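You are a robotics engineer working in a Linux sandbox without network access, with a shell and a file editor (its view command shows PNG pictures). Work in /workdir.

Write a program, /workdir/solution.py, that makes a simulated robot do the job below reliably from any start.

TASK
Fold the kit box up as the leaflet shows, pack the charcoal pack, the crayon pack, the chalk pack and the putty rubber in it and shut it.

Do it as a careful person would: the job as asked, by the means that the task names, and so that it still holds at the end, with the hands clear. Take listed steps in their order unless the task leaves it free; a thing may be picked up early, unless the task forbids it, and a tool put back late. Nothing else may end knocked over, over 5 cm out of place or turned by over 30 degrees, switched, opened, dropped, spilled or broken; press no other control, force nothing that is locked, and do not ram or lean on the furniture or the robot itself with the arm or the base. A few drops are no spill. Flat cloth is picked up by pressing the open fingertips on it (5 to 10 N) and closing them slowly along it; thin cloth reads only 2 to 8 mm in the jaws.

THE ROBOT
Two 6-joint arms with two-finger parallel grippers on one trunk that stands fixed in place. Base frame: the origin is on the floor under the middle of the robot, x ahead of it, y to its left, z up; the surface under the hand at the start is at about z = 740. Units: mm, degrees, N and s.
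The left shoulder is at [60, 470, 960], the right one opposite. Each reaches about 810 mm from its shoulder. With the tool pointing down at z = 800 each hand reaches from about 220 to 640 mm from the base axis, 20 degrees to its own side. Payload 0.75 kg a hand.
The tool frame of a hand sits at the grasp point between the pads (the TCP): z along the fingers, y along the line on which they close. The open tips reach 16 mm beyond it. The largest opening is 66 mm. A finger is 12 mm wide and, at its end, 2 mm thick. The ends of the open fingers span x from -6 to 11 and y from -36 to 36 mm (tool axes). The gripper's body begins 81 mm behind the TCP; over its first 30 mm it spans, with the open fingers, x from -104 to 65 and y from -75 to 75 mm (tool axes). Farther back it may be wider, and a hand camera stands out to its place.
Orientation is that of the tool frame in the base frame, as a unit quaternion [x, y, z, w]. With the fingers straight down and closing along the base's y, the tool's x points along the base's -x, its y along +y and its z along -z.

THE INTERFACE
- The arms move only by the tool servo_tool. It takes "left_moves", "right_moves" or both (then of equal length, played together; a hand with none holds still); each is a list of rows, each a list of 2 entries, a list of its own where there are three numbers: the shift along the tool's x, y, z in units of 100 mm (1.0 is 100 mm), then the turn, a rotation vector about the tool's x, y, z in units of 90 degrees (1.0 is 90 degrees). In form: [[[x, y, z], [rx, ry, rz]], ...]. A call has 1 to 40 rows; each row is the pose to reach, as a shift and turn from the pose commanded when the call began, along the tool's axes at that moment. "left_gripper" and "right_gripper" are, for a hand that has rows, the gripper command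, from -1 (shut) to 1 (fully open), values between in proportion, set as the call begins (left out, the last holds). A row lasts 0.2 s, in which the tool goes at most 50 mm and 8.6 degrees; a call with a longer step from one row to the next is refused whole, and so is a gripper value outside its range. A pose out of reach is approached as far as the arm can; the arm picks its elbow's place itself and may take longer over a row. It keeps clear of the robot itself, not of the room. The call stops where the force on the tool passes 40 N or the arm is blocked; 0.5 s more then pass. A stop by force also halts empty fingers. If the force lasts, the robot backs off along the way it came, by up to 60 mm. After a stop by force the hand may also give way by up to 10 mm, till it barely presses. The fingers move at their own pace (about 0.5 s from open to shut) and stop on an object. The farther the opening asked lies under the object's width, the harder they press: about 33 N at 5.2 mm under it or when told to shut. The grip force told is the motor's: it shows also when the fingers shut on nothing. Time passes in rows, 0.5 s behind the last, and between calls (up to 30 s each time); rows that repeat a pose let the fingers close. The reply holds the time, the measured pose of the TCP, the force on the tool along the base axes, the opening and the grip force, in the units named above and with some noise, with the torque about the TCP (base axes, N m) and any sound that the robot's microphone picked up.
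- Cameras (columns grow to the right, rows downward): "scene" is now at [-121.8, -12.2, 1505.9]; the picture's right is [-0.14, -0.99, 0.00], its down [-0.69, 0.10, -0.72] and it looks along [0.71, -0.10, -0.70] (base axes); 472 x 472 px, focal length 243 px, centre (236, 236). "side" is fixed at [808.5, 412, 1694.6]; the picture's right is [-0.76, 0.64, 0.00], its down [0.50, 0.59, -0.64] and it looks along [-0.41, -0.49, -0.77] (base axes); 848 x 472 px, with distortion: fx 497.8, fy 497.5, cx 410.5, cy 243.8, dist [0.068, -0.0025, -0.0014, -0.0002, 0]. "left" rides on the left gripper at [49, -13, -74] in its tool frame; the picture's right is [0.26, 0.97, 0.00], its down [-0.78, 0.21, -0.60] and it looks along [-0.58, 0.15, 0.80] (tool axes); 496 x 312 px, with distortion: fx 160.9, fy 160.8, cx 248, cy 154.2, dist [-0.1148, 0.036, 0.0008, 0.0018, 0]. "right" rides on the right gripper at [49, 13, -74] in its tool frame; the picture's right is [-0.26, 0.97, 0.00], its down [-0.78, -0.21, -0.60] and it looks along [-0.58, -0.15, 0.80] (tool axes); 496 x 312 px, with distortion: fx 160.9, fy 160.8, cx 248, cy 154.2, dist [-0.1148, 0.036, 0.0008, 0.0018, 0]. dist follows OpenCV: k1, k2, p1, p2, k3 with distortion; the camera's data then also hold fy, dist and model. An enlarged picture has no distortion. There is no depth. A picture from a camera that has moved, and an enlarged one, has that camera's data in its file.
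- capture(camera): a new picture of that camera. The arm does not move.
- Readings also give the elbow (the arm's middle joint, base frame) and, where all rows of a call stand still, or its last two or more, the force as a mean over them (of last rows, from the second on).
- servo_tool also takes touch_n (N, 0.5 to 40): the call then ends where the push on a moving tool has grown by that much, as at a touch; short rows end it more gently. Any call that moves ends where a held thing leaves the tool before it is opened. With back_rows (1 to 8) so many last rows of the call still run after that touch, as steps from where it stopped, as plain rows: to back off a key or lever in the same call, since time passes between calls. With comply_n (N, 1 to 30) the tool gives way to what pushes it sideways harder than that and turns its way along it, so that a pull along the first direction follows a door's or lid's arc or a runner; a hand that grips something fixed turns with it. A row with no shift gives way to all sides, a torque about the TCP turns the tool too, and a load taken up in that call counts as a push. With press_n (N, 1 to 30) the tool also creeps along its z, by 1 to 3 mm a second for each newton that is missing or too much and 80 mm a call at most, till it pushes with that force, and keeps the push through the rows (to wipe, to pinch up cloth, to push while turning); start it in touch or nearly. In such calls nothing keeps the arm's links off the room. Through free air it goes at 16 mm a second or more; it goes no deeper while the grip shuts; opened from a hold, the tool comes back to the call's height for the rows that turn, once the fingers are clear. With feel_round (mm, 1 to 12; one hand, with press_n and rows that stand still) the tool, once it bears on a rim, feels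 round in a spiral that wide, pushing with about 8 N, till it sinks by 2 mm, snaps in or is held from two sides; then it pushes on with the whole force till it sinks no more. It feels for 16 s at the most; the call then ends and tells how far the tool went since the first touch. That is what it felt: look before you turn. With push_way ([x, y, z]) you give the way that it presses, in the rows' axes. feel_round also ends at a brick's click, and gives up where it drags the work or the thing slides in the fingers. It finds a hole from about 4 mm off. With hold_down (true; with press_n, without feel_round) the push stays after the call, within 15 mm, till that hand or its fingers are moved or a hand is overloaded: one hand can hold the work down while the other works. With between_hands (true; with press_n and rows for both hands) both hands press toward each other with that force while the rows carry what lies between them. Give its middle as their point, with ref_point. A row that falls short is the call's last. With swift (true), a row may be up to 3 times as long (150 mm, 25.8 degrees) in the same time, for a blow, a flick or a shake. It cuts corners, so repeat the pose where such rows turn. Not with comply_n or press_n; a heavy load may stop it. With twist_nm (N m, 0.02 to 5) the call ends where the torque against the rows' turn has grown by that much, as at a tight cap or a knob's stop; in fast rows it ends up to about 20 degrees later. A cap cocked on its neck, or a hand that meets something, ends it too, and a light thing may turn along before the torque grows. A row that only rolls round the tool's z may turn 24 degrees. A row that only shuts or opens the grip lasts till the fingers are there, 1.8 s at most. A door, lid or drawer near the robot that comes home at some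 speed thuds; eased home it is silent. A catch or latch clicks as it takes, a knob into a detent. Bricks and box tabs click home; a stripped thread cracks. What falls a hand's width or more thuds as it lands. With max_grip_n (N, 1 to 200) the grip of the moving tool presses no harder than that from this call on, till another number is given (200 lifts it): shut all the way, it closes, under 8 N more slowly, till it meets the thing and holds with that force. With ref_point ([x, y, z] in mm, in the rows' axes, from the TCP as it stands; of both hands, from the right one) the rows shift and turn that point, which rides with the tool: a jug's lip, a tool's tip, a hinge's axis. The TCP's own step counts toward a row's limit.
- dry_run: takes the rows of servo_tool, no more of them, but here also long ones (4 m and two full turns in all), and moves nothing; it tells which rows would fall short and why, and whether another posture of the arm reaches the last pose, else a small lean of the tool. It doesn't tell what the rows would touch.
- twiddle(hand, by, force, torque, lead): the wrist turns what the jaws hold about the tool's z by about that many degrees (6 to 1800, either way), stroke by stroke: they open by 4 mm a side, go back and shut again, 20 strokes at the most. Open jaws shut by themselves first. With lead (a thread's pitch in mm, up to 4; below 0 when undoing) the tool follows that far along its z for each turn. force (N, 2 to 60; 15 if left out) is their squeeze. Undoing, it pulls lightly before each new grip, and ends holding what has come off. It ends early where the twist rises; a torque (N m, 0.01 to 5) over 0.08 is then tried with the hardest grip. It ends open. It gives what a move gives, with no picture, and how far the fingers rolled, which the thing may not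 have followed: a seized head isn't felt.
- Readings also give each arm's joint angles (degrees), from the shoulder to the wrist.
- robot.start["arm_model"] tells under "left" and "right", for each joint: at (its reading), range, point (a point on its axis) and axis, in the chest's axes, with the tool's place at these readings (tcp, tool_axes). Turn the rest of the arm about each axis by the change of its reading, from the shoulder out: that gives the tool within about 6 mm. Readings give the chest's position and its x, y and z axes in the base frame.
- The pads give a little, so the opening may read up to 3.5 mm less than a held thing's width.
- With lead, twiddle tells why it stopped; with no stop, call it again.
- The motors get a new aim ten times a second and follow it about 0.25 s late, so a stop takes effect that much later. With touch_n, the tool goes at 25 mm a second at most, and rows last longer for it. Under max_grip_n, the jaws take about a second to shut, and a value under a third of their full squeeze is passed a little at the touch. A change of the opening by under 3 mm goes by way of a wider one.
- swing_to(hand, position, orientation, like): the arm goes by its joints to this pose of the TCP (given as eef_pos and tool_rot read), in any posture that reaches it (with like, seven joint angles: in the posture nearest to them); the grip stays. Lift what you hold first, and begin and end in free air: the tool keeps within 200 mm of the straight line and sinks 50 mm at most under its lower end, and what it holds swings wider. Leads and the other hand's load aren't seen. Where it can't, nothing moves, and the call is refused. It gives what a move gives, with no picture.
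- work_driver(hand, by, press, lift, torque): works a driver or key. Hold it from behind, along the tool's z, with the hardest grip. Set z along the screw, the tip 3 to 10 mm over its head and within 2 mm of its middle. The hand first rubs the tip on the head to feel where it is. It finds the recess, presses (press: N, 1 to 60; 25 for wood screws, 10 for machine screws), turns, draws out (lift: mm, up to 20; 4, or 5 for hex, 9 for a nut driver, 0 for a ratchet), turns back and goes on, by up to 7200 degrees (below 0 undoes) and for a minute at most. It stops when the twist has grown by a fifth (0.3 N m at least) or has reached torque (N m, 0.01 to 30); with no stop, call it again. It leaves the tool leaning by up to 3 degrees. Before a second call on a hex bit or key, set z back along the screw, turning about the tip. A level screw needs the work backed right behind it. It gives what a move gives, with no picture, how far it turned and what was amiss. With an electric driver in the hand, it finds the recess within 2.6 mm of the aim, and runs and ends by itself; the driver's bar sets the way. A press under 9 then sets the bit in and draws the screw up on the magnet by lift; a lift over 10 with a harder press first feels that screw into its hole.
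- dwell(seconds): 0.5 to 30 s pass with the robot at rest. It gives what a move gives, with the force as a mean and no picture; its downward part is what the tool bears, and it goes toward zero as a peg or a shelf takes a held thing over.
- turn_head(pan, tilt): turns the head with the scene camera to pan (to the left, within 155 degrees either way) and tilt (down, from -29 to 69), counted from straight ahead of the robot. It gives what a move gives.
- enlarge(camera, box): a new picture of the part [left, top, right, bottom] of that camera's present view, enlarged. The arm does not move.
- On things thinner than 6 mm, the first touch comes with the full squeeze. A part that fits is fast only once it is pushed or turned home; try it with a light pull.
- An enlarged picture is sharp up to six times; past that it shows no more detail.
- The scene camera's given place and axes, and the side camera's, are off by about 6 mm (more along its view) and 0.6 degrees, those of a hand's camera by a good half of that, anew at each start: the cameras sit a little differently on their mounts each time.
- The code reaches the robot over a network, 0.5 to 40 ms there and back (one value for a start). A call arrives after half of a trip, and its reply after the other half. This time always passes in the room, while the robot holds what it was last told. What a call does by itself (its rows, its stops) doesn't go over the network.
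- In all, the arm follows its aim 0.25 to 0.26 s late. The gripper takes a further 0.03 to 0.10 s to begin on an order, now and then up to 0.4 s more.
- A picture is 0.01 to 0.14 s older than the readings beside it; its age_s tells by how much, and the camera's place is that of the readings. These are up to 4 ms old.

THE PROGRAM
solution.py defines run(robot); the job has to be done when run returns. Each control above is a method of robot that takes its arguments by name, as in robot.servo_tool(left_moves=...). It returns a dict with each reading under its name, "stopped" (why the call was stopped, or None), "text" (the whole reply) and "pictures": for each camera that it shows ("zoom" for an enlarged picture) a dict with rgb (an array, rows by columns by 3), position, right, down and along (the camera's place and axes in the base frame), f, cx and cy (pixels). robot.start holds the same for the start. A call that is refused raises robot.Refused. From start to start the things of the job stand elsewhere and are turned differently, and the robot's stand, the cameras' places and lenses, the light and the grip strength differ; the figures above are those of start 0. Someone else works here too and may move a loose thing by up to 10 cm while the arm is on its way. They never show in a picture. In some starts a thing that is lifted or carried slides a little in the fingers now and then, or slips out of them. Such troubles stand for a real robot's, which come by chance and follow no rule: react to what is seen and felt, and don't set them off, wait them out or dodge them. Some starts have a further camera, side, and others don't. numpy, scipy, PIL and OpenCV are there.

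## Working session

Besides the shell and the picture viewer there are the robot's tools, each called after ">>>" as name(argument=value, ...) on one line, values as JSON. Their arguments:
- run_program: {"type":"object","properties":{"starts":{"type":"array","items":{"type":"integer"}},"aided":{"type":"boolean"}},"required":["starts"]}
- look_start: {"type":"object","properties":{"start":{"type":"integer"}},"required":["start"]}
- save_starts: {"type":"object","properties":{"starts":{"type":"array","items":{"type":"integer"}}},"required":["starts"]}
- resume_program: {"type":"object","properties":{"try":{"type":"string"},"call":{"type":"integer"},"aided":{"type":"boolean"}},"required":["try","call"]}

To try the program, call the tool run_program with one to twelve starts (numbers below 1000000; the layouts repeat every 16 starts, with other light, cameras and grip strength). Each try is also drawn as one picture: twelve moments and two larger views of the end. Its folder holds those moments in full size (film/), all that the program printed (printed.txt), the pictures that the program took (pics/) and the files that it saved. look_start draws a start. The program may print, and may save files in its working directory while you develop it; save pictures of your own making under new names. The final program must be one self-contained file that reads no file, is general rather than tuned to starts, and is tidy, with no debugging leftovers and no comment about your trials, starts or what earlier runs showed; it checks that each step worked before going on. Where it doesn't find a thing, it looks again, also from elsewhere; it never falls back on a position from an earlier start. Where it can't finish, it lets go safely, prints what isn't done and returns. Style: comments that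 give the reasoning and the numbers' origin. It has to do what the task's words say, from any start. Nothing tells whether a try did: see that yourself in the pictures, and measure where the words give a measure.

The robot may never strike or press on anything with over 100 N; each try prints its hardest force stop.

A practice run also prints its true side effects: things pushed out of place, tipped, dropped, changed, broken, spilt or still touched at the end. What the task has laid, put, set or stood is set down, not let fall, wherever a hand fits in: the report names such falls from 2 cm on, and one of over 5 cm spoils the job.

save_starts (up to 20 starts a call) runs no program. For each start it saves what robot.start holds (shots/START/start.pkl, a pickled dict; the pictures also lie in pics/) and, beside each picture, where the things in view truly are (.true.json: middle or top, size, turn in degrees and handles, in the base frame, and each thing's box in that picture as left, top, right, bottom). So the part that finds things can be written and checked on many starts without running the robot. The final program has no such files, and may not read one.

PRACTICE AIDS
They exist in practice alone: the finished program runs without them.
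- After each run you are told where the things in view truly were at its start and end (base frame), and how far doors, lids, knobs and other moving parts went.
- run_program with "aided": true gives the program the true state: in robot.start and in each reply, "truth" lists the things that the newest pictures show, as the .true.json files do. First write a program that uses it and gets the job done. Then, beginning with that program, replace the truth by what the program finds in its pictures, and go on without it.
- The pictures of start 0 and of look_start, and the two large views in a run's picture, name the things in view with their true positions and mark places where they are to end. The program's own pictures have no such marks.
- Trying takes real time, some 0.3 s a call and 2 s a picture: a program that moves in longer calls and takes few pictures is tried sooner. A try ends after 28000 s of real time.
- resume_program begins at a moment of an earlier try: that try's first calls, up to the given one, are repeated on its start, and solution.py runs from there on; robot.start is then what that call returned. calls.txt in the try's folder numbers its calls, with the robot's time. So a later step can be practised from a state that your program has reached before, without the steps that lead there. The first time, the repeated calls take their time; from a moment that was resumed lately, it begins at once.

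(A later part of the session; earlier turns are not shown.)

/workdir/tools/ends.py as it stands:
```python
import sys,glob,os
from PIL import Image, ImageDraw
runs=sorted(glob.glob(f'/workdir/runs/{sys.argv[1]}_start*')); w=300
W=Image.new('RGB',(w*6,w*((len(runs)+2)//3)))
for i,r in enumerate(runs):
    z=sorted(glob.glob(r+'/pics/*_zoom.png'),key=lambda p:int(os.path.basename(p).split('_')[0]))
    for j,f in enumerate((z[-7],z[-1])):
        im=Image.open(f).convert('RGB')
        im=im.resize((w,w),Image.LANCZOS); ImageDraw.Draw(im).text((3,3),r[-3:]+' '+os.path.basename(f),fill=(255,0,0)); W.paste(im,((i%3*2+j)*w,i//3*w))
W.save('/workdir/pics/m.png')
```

View /workdir/pics/m.png

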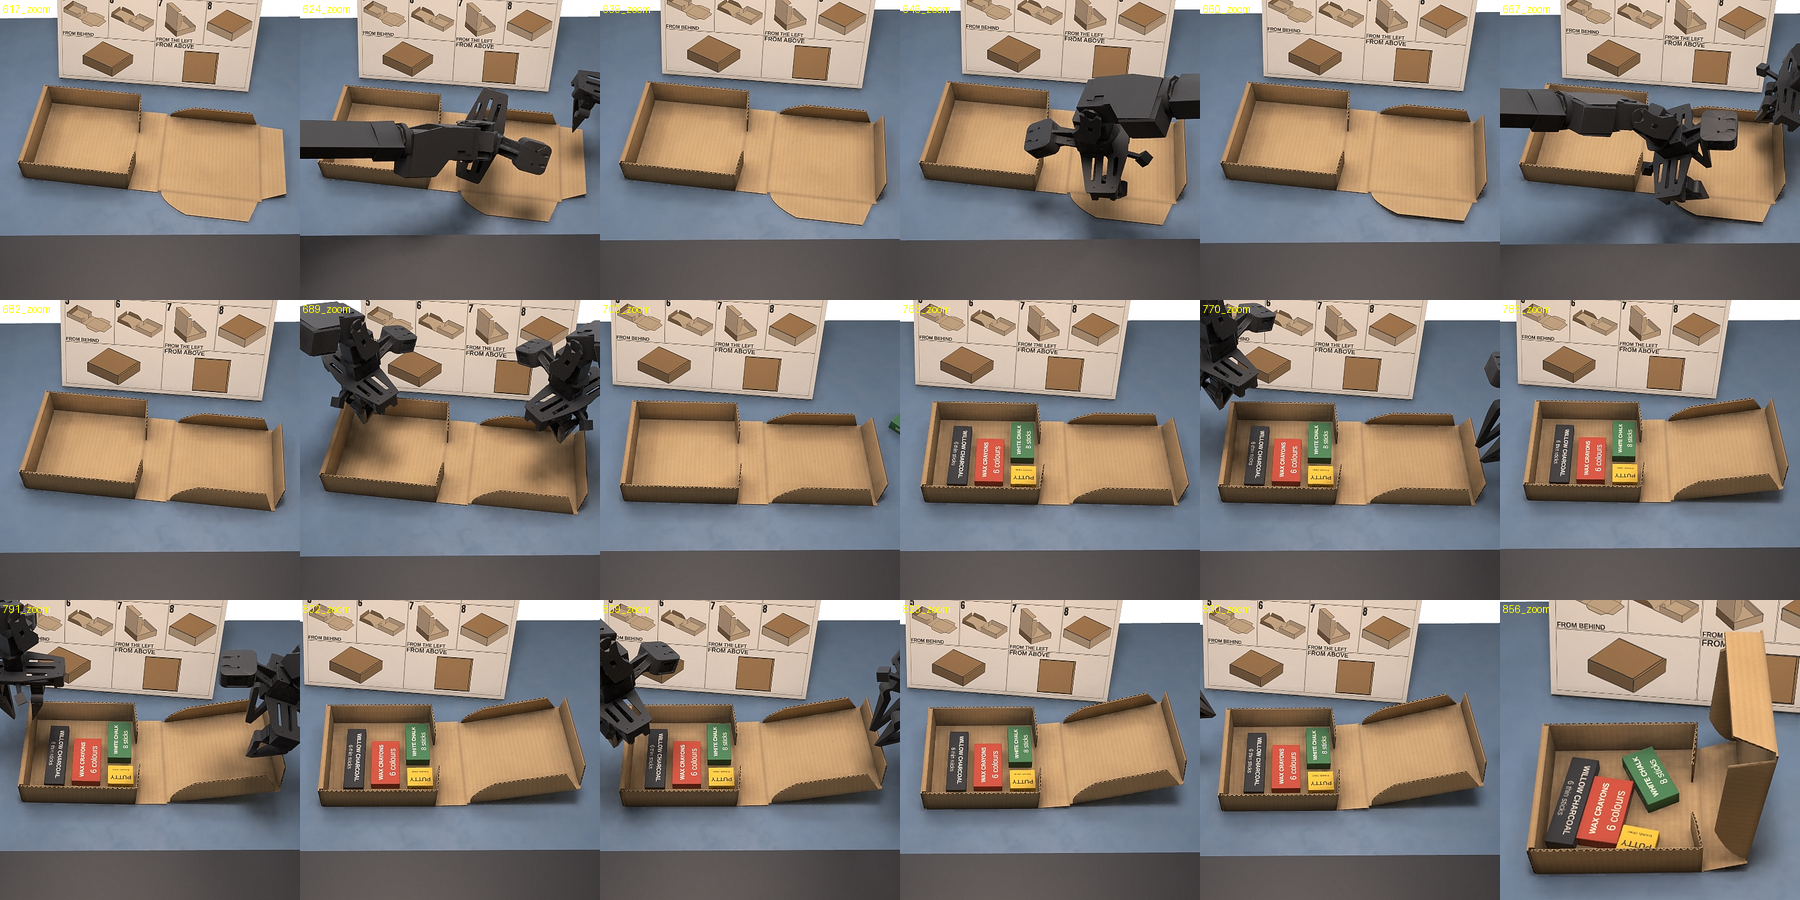

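```bash
cd /workdir; python - <<'E'
from PIL import Image, ImageDraw
P='runs/082_start494/pics/'
W=Image.new('RGB',(1500,560))
for i,n in enumerate((700,763,785,802,823)):
    im=Image.open(P+f'{n}_zoom.png').convert('RGB'); w,h=im.size
    im=im.crop((int(.30*w),int(.28*h),int(.54*w),int(.728*h))).resize((300,560),Image.LANCZOS); ImageDraw.Draw(im).text((3,3),str(n),fill=(255,0,0)); W.paste(im,(300*i,0))
W.save('pics/m.png')
E
ls runs/082_start494/pics/*.png | sed 's/.*\///; s/.png//' | sort -n | awk -F_ '$1>755 && $1<860' | tr '\n' ' '
```

```text
759_right 762_scene 763_zoom 765_left 767_right 770_zoom 771_left 784_scene 785_zoom 787_left 789_right 791_zoom 792_left 801_scene 802_zoom 804_left 806_right 809_zoom 810_left 822_scene 823_zoom 825_left 827_right 830_zoom 831_left 855_scene 856_zoom 858_left 
```

View /workdir/pics/m.png

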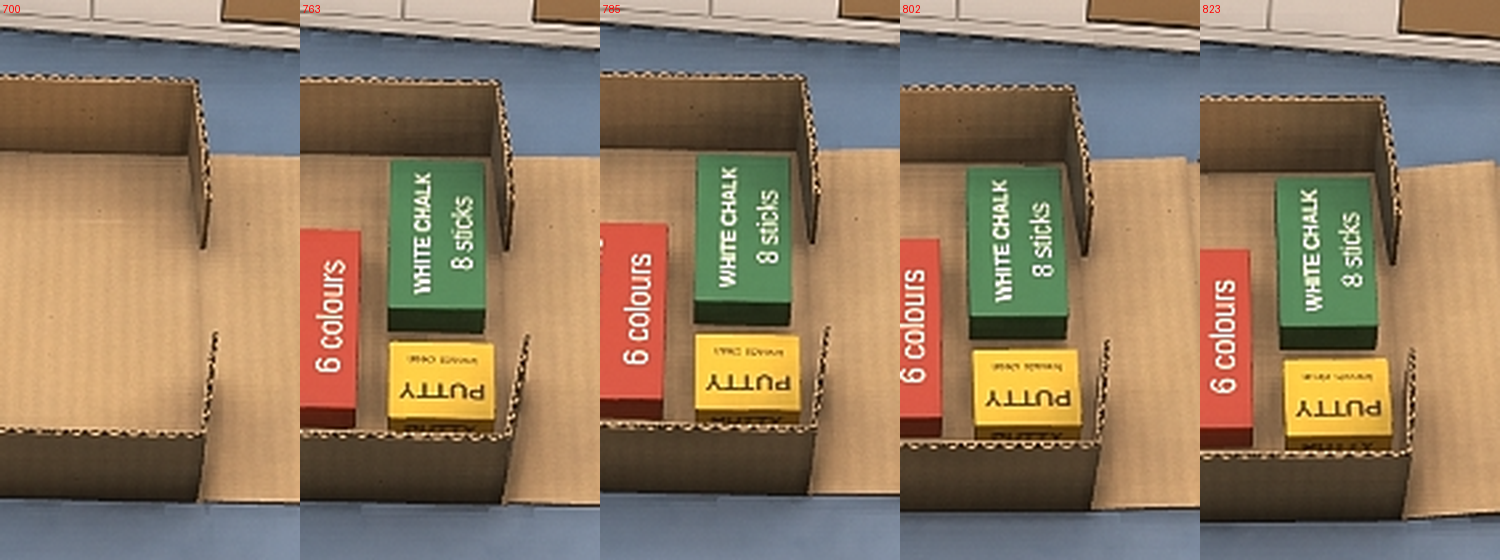

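```bash
cd /workdir; export OMP_NUM_THREADS=1; cat > /tmp/ears.py <<'E'
import glob,os,json,numpy as np
from PIL import Image, ImageDraw
num=lambda p:int(os.path.basename(p).split('_')[0])
runs=sorted(glob.glob('/workdir/runs/082_*'))+sorted(glob.glob('/workdir/runs/081_*'))
W=Image.new('RGB',(150*12,2*170*2))
C=np.array([[-.26,.97,0],[-.78,-.21,-.6],[-.58,-.15,.8]])
for i,r in enumerate(runs):
    z=sorted(glob.glob(r+'/pics/*_zoom.png'),key=num); ns=np.array([num(p) for p in z])
    k=np.argmax(np.diff(ns)*(ns[1:]>ns[-1]*.6))
    while True:   # the last hand picture before the counting look
        break
    h=[p for p in sorted(glob.glob(r+'/pics/*_right.json'),key=num) if ns[k]+6<num(p)<ns[k+1]]
    out=r[-12:]+f' {ns[k]} {ns[k+1]}'
    for p in h:
        j=json.load(open(p)); R=np.array([j['right'],j['down'],j['along']]).T@C
        if abs(j['position'][1])<200 and j['position'][0]<560: out+=f" | {num(p)} close {'u' if abs(R[0,1])>.7 else 'v'} z {R[:,2].round(2)} x {R[:2,0].round(1)}"
    print(out)
    for m,f in enumerate((z[k],z[k+1])):
        im=Image.open(f).convert('RGB'); w,hh=im.size
        x0=.30 if int(r[-3:])%16!=3 else .48
        im=im.crop((int(x0*w),int(.46*hh),int((x0+.22)*w),int(.71*hh))).resize((150,170),Image.LANCZOS); ImageDraw.Draw(im).text((3,3),r[-3:],fill=(255,0,0)); W.paste(im,(150*(i%12),170*(2*(i//12)+m)))
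W.save('/workdir/pics/m.png')
E
python /tmp/ears.py
```

```text
082_start489 760 825 | 806 close v z [ 0.04 -0.05 -1.  ] x [1.  0.1] | 821 close u z [ 0.04 -0.06 -1.  ] x [ 0.1 -1. ]
082_start490 762 815 | 793 close v z [ 0.17  0.01 -0.99] x [-1.  0.] | 811 close u z [-0.01  0.34 -0.94] x [-0.  -0.9]
082_start491 749 811 | 793 close v z [ 0.01  0.   -1.  ] x [-1. -0.] | 807 close u z [ 0. -0. -1.] x [-0.  1.]
082_start492 686 750 | 731 close v z [ 0.02 -0.04 -1.  ] x [-1.  0.] | 746 close u z [ 0.03 -0.03 -1.  ] x [-0.  1.]
082_start493 755 817 | 799 close v z [-0.03  0.05 -1.  ] x [1. 0.] | 813 close u z [-0.04  0.04 -1.  ] x [ 0. -1.]
082_start494 700 763 | 746 close v z [ 0.03 -0.03 -1.  ] x [ 1. -0.] | 759 close u z [ 0.03 -0.02 -1.  ] x [0. 1.]
082_start495 770 836 | 816 close v z [ 0.02 -0.03 -1.  ] x [1. 0.] | 832 close u z [ 0.02 -0.03 -1.  ] x [ 0. -1.]
082_start496 648 713 | 694 close v z [ 0.   -0.06 -1.  ] x [1.  0.1] | 709 close u z [ 0.   -0.05 -1.  ] x [-0.1  1. ]
082_start497 681 743 | 726 close v z [-0.08  0.07 -0.99] x [-1.  0.] | 739 close u z [-0.08  0.06 -1.  ] x [-0.1 -1. ]
082_start498 671 733 | 716 close v z [-0.01 -0.04 -1.  ] x [-1.  0.] | 729 close u z [ 0.   -0.04 -1.  ] x [ 0. -1.]
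082_start499 672 735 | 718 close v z [ 0.01 -0.01 -1.  ] x [-1.  0.] | 731 close v z [ 0.01 -0.   -1.  ] x [-1. -0.]
082_start500 765 830 | 811 close v z [ 0.22 -0.04 -0.98] x [-1.  0.] | 826 close u z [ 0.05 -0.04 -1.  ] x [0. 1.]
081_start477 751 813 | 796 close u z [-0.04  0.04 -1.  ] x [ 0. -1.] | 809 close v z [-0.03  0.05 -1.  ] x [1. 0.]
081_start478 733 796 | 779 close u z [ 0.03 -0.03 -1.  ] x [-0. -1.] | 792 close v z [ 0.03 -0.03 -1.  ] x [ 1. -0.]
081_start479 791 858 | 841 close u z [ 0.02 -0.02 -1.  ] x [-0.  1.] | 854 close v z [ 0.02 -0.02 -1.  ] x [1. 0.]
081_start480 623 688 | 671 close u z [-0.   -0.06 -1.  ] x [ 0.1 -1. ] | 684 close v z [-0.   -0.05 -1.  ] x [1.  0.1]
081_start481 763 825 | 808 close u z [-0.08  0.06 -1.  ] x [-0.1 -1. ] | 821 close v z [-0.08  0.07 -0.99] x [-1.  0.]
081_start482 694 756 | 739 close u z [ 0.   -0.05 -1.  ] x [-0. -1.] | 752 close v z [ 0.17 -0.04 -0.99] x [-1.  0.]
081_start483 721 783 | 738 close u z [ 0.01 -0.   -1.  ] x [-0. -1.] | 751 close v z [ 0.01 -0.   -1.  ] x [-1.  0.]
081_start484 700 765 | 748 close u z [ 0.05 -0.04 -1.  ] x [0. 1.] | 761 close v z [ 0.22 -0.03 -0.98] x [-1. -0.]
081_start485 613 675 | 658 close u z [-0.05  0.03 -1.  ] x [-0. -1.] | 671 close v z [ 0.12  0.03 -0.99] x [-1.  0.]
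081_start486 753 807 | 787 close u z [-0.01  0.01 -1.  ] x [ 0.1 -1. ] | 803 close v z [ 0.16  0.02 -0.99] x [-1.  -0.1]
081_start487 710 778 | 761 close u z [-0.05  0.06 -1.  ] x [-0. -1.] | 774 close v z [-0.04  0.07 -1.  ] x [ 1. -0.]
081_start488 756 821 | 804 close u z [ 0.05 -0.16 -0.99] x [ 0. -1.] | 817 close v z [ 0.05  0.02 -1.  ] x [1. 0.]
```

View /workdir/pics/m.png

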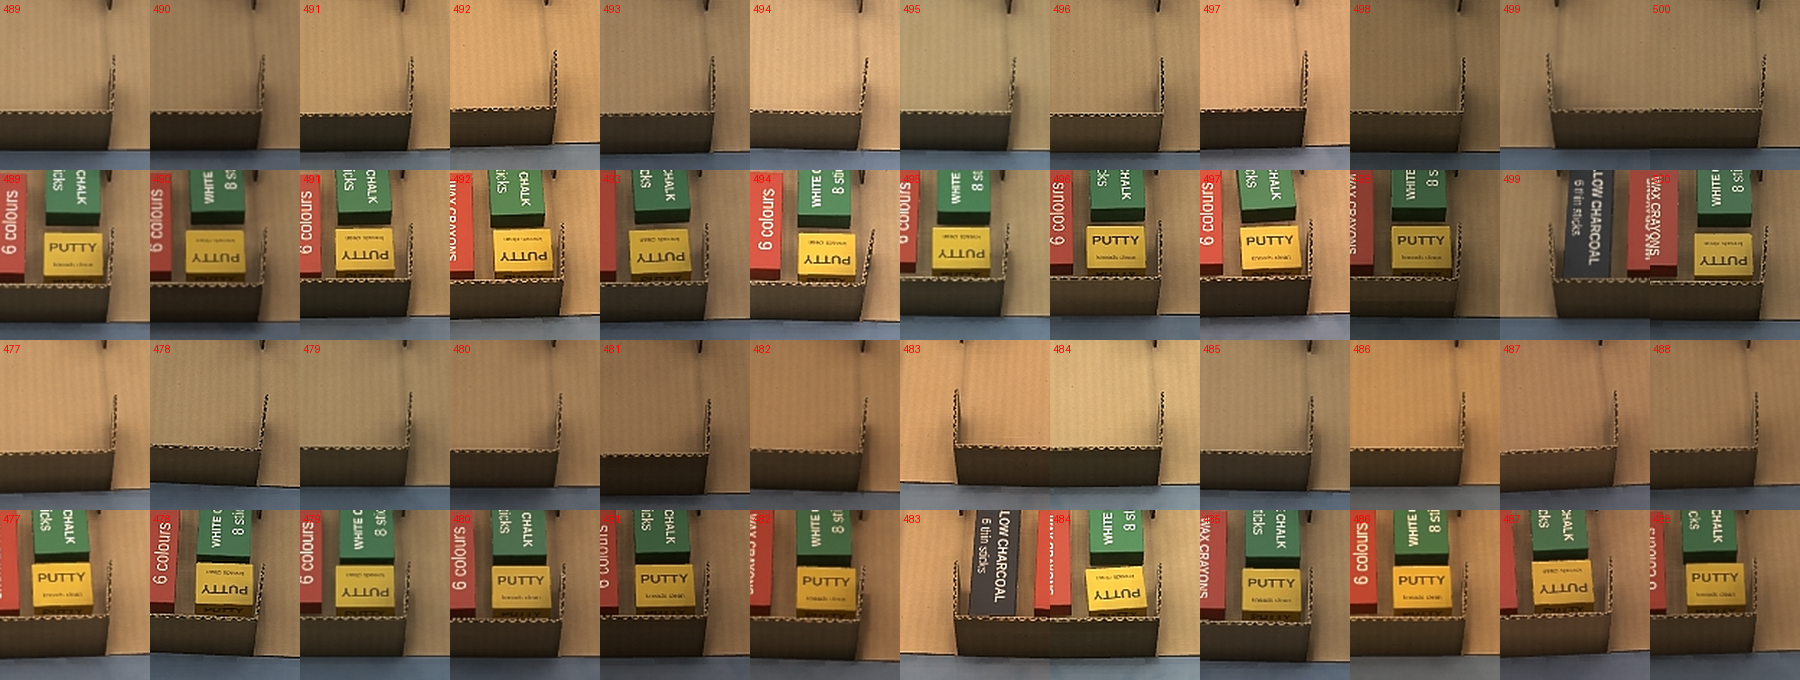

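```bash
cd /workdir; paste <(grep enlarge runs/082_start494/calls.txt) <(ls runs/082_start494/pics/*_zoom.png | sed 's/.*\///; s/_.*//' | sort -n) | sed -n '/\t700$/,/\t856$/p'; sed -n '/def plan_ear/,/def plan_hook/p' src/f_fold.py; grep -n "EAR =" -A1 src/b_card.py; sed -n '/def __init__(self, robot)/,/def other/p' src/d_move.py | head -22
```

```text
657 1404.1 s enlarge	700
719 1517.1 s enlarge	763
726 1535.6 s enlarge	770
741 1567.0 s enlarge	785
747 1582.5 s enlarge	791
758 1600.9 s enlarge	802
765 1622.4 s enlarge	809
779 1652.2 s enlarge	823
786 1676.5 s enlarge	830
812 1728.0 s enlarge	856
    def plan_ear(self, box, name, held):
        hinge, out, inward = box.crease(name)
        rise, start = np.cross(out, inward) * np.sign(np.cross(out, inward)[2]), box.angles[name]

        def maker(swings, lean, flip):
            def pose(angle, force=0., clear=0.):
                """A high push would tip the side wall in, and the ear's foot would catch in the next crease."""
                e, n = out * cosd(angle) + inward * sind(angle), inward * cosd(angle) - out * sind(angle)
                swing, far = np.interp(angle, (25, 100), swings), np.interp(angle, (25, 70), (52, 46))
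                R = tilted(-out * cosd(swing) - unit(inward * [1, 1, 0]) * sind(swing), lean, flip)
                return against(hinge - 17 * rise + far * e - HALF * n, n, R, 0, force, clear)
            return pose

        stages = [(angle, box.but({name: angle})) for angle in (25, 60, 100, held) if angle > start]
        strokes = [Plan(hand, [(make(start, 0, 18), box)] + [(make(angle), b) for angle, b in stages], 0,
                        (first + 40) / 4 + abs(last - 20) / 10 + (lean - 33) / 5, make)
                   for hand, first, last, lean, flip
                   in product(self.hands, (-40, -25, -10, 5), (0, 20), (33, 42), (1, -1))
                   for make in [maker((first, last), lean, flip)]]
        # The fingers have to come down behind the ear without touching it.
        strokes = [plan for plan in strokes
                   if self.room(plan.hand.spheres(plan.stations[0][0], 0), box, ['front', 'back']) > 2]
        return self.best_pair(strokes, [name, PANELS[name][0], 'base', 'front', 'back', *self.stowed],
                              *self.anchors(name, [b for _, b in stages[-2:]]))

    def fold_ear(self, name, wanted, held):
        """Pushes an ear round its upright crease with the shut fingers, tips first."""
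        box = self.known.box
        stroke, hold = self.plan_ear(box, name, held)
        hand, pose, start = stroke.hand, stroke.make, box.angles[name]
        spot = self.take_places(stroke, hold, stroke.stations[0][0])
        force = 5.
        self.held_move(hand, spot, [pose(angle, force * (angle - start) / (held - start))
                                    for angle in np.linspace(start, held, int((held - start) / 8) + 2)])
        for _ in range(4):
            miss = (pose(held).p - hand.now.p) @ pose(held, 1).push
            force = np.clip(force + miss, -4, 14)
            self.held_move(hand, spot, [pose(held, force)] * 7)
        self.trace(hand, 'held %.0f by %.1f N' % (held, force), [name, PANELS[name][0]], True)
        self.held_move(hand, spot, [pose(angle) for angle in np.linspace(held, wanted - 25, 6)], step=14)
        self.let_go()
        self.known.set_crease(name, wanted, 10)
        self.unsettle(PANELS[name][0])

    def unsettle(self, *names):
        """A push on a neighbour moves a crease within its play of some 8 degrees."""
        self.known.loosen(names, 4)

    def plan_hook(self, box, name):
18:BACK_EAR = [(100.2, 98.2), (147.9, 98.2), (147.9, 138.2), (137.9, 157.9), (100.2, 157.9)]
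19:FRONT_EAR = [(u, -v) for u, v in BACK_EAR[::-1]]
20-WING = [(91.9, 160), (102, 162.1), (110.3, 168.2), (119.4, 178.1), (127.7, 191.3), (137, 208.7), (137, 323.5),
    def __init__(self, robot):
        self.robot, self.known = robot, Estimate()
        self.hands = Hand('left', self.known), Hand('right', self.known)
        self.leaflet = None              # a point of its foot, and the way from there into it
        self.table = PLATE[0], -800, 800             # its near, right and left edges
        self.packs = {}                  # those that lie where they were last seen, by name
        self.stowed = {}                 # place and yaw in box axes of those that are in the box
        self.box_found = False
        self.clicks = 0
        for hand in self.hands:
            hand.note(robot.start)
            hand.restart()

    def call(self, control, **arguments):
        try:
            reply = getattr(self.robot, control)(**arguments)
        except self.robot.Refused as refusal:
            if control == 'servo_tool':
                for hand in self.hands:
                    hand.restart()
            raise Trouble('refused: %s' % refusal)
        self.clicks += sum(line.count('click') for line in reply['text'].split('\n') if line.startswith('heard'))
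```

```bash
cd /workdir && cmp solution.py old/solution_082.py && echo same && wc -l solution.py src/* && ls runs | tail -30 && export OMP_NUM_THREADS=1 OPENBLAS_NUM_THREADS=1 && python tools/ends.py 082
```

```text
same
  2472 solution.py
   164 src/a_geom.py
   164 src/b_card.py
   133 src/c2_find.py
   304 src/c_see.py
   167 src/d2_look.py
   264 src/d_move.py
   196 src/e_job.py
   411 src/f_fold.py
   159 src/g_lid.py
   207 src/h_packs.py
   333 src/i_job.py
  4974 total
080_start467
080_start468
080_start473
080_start474
080_start475
080_start476
081_start477
081_start478
081_start479
081_start480
081_start481
081_start482
081_start483
081_start484
081_start485
081_start486
081_start487
081_start488
082_start489
082_start490
082_start491
082_start492
082_start493
082_start494
082_start495
082_start496
082_start497
082_start498
082_start499
082_start500
```

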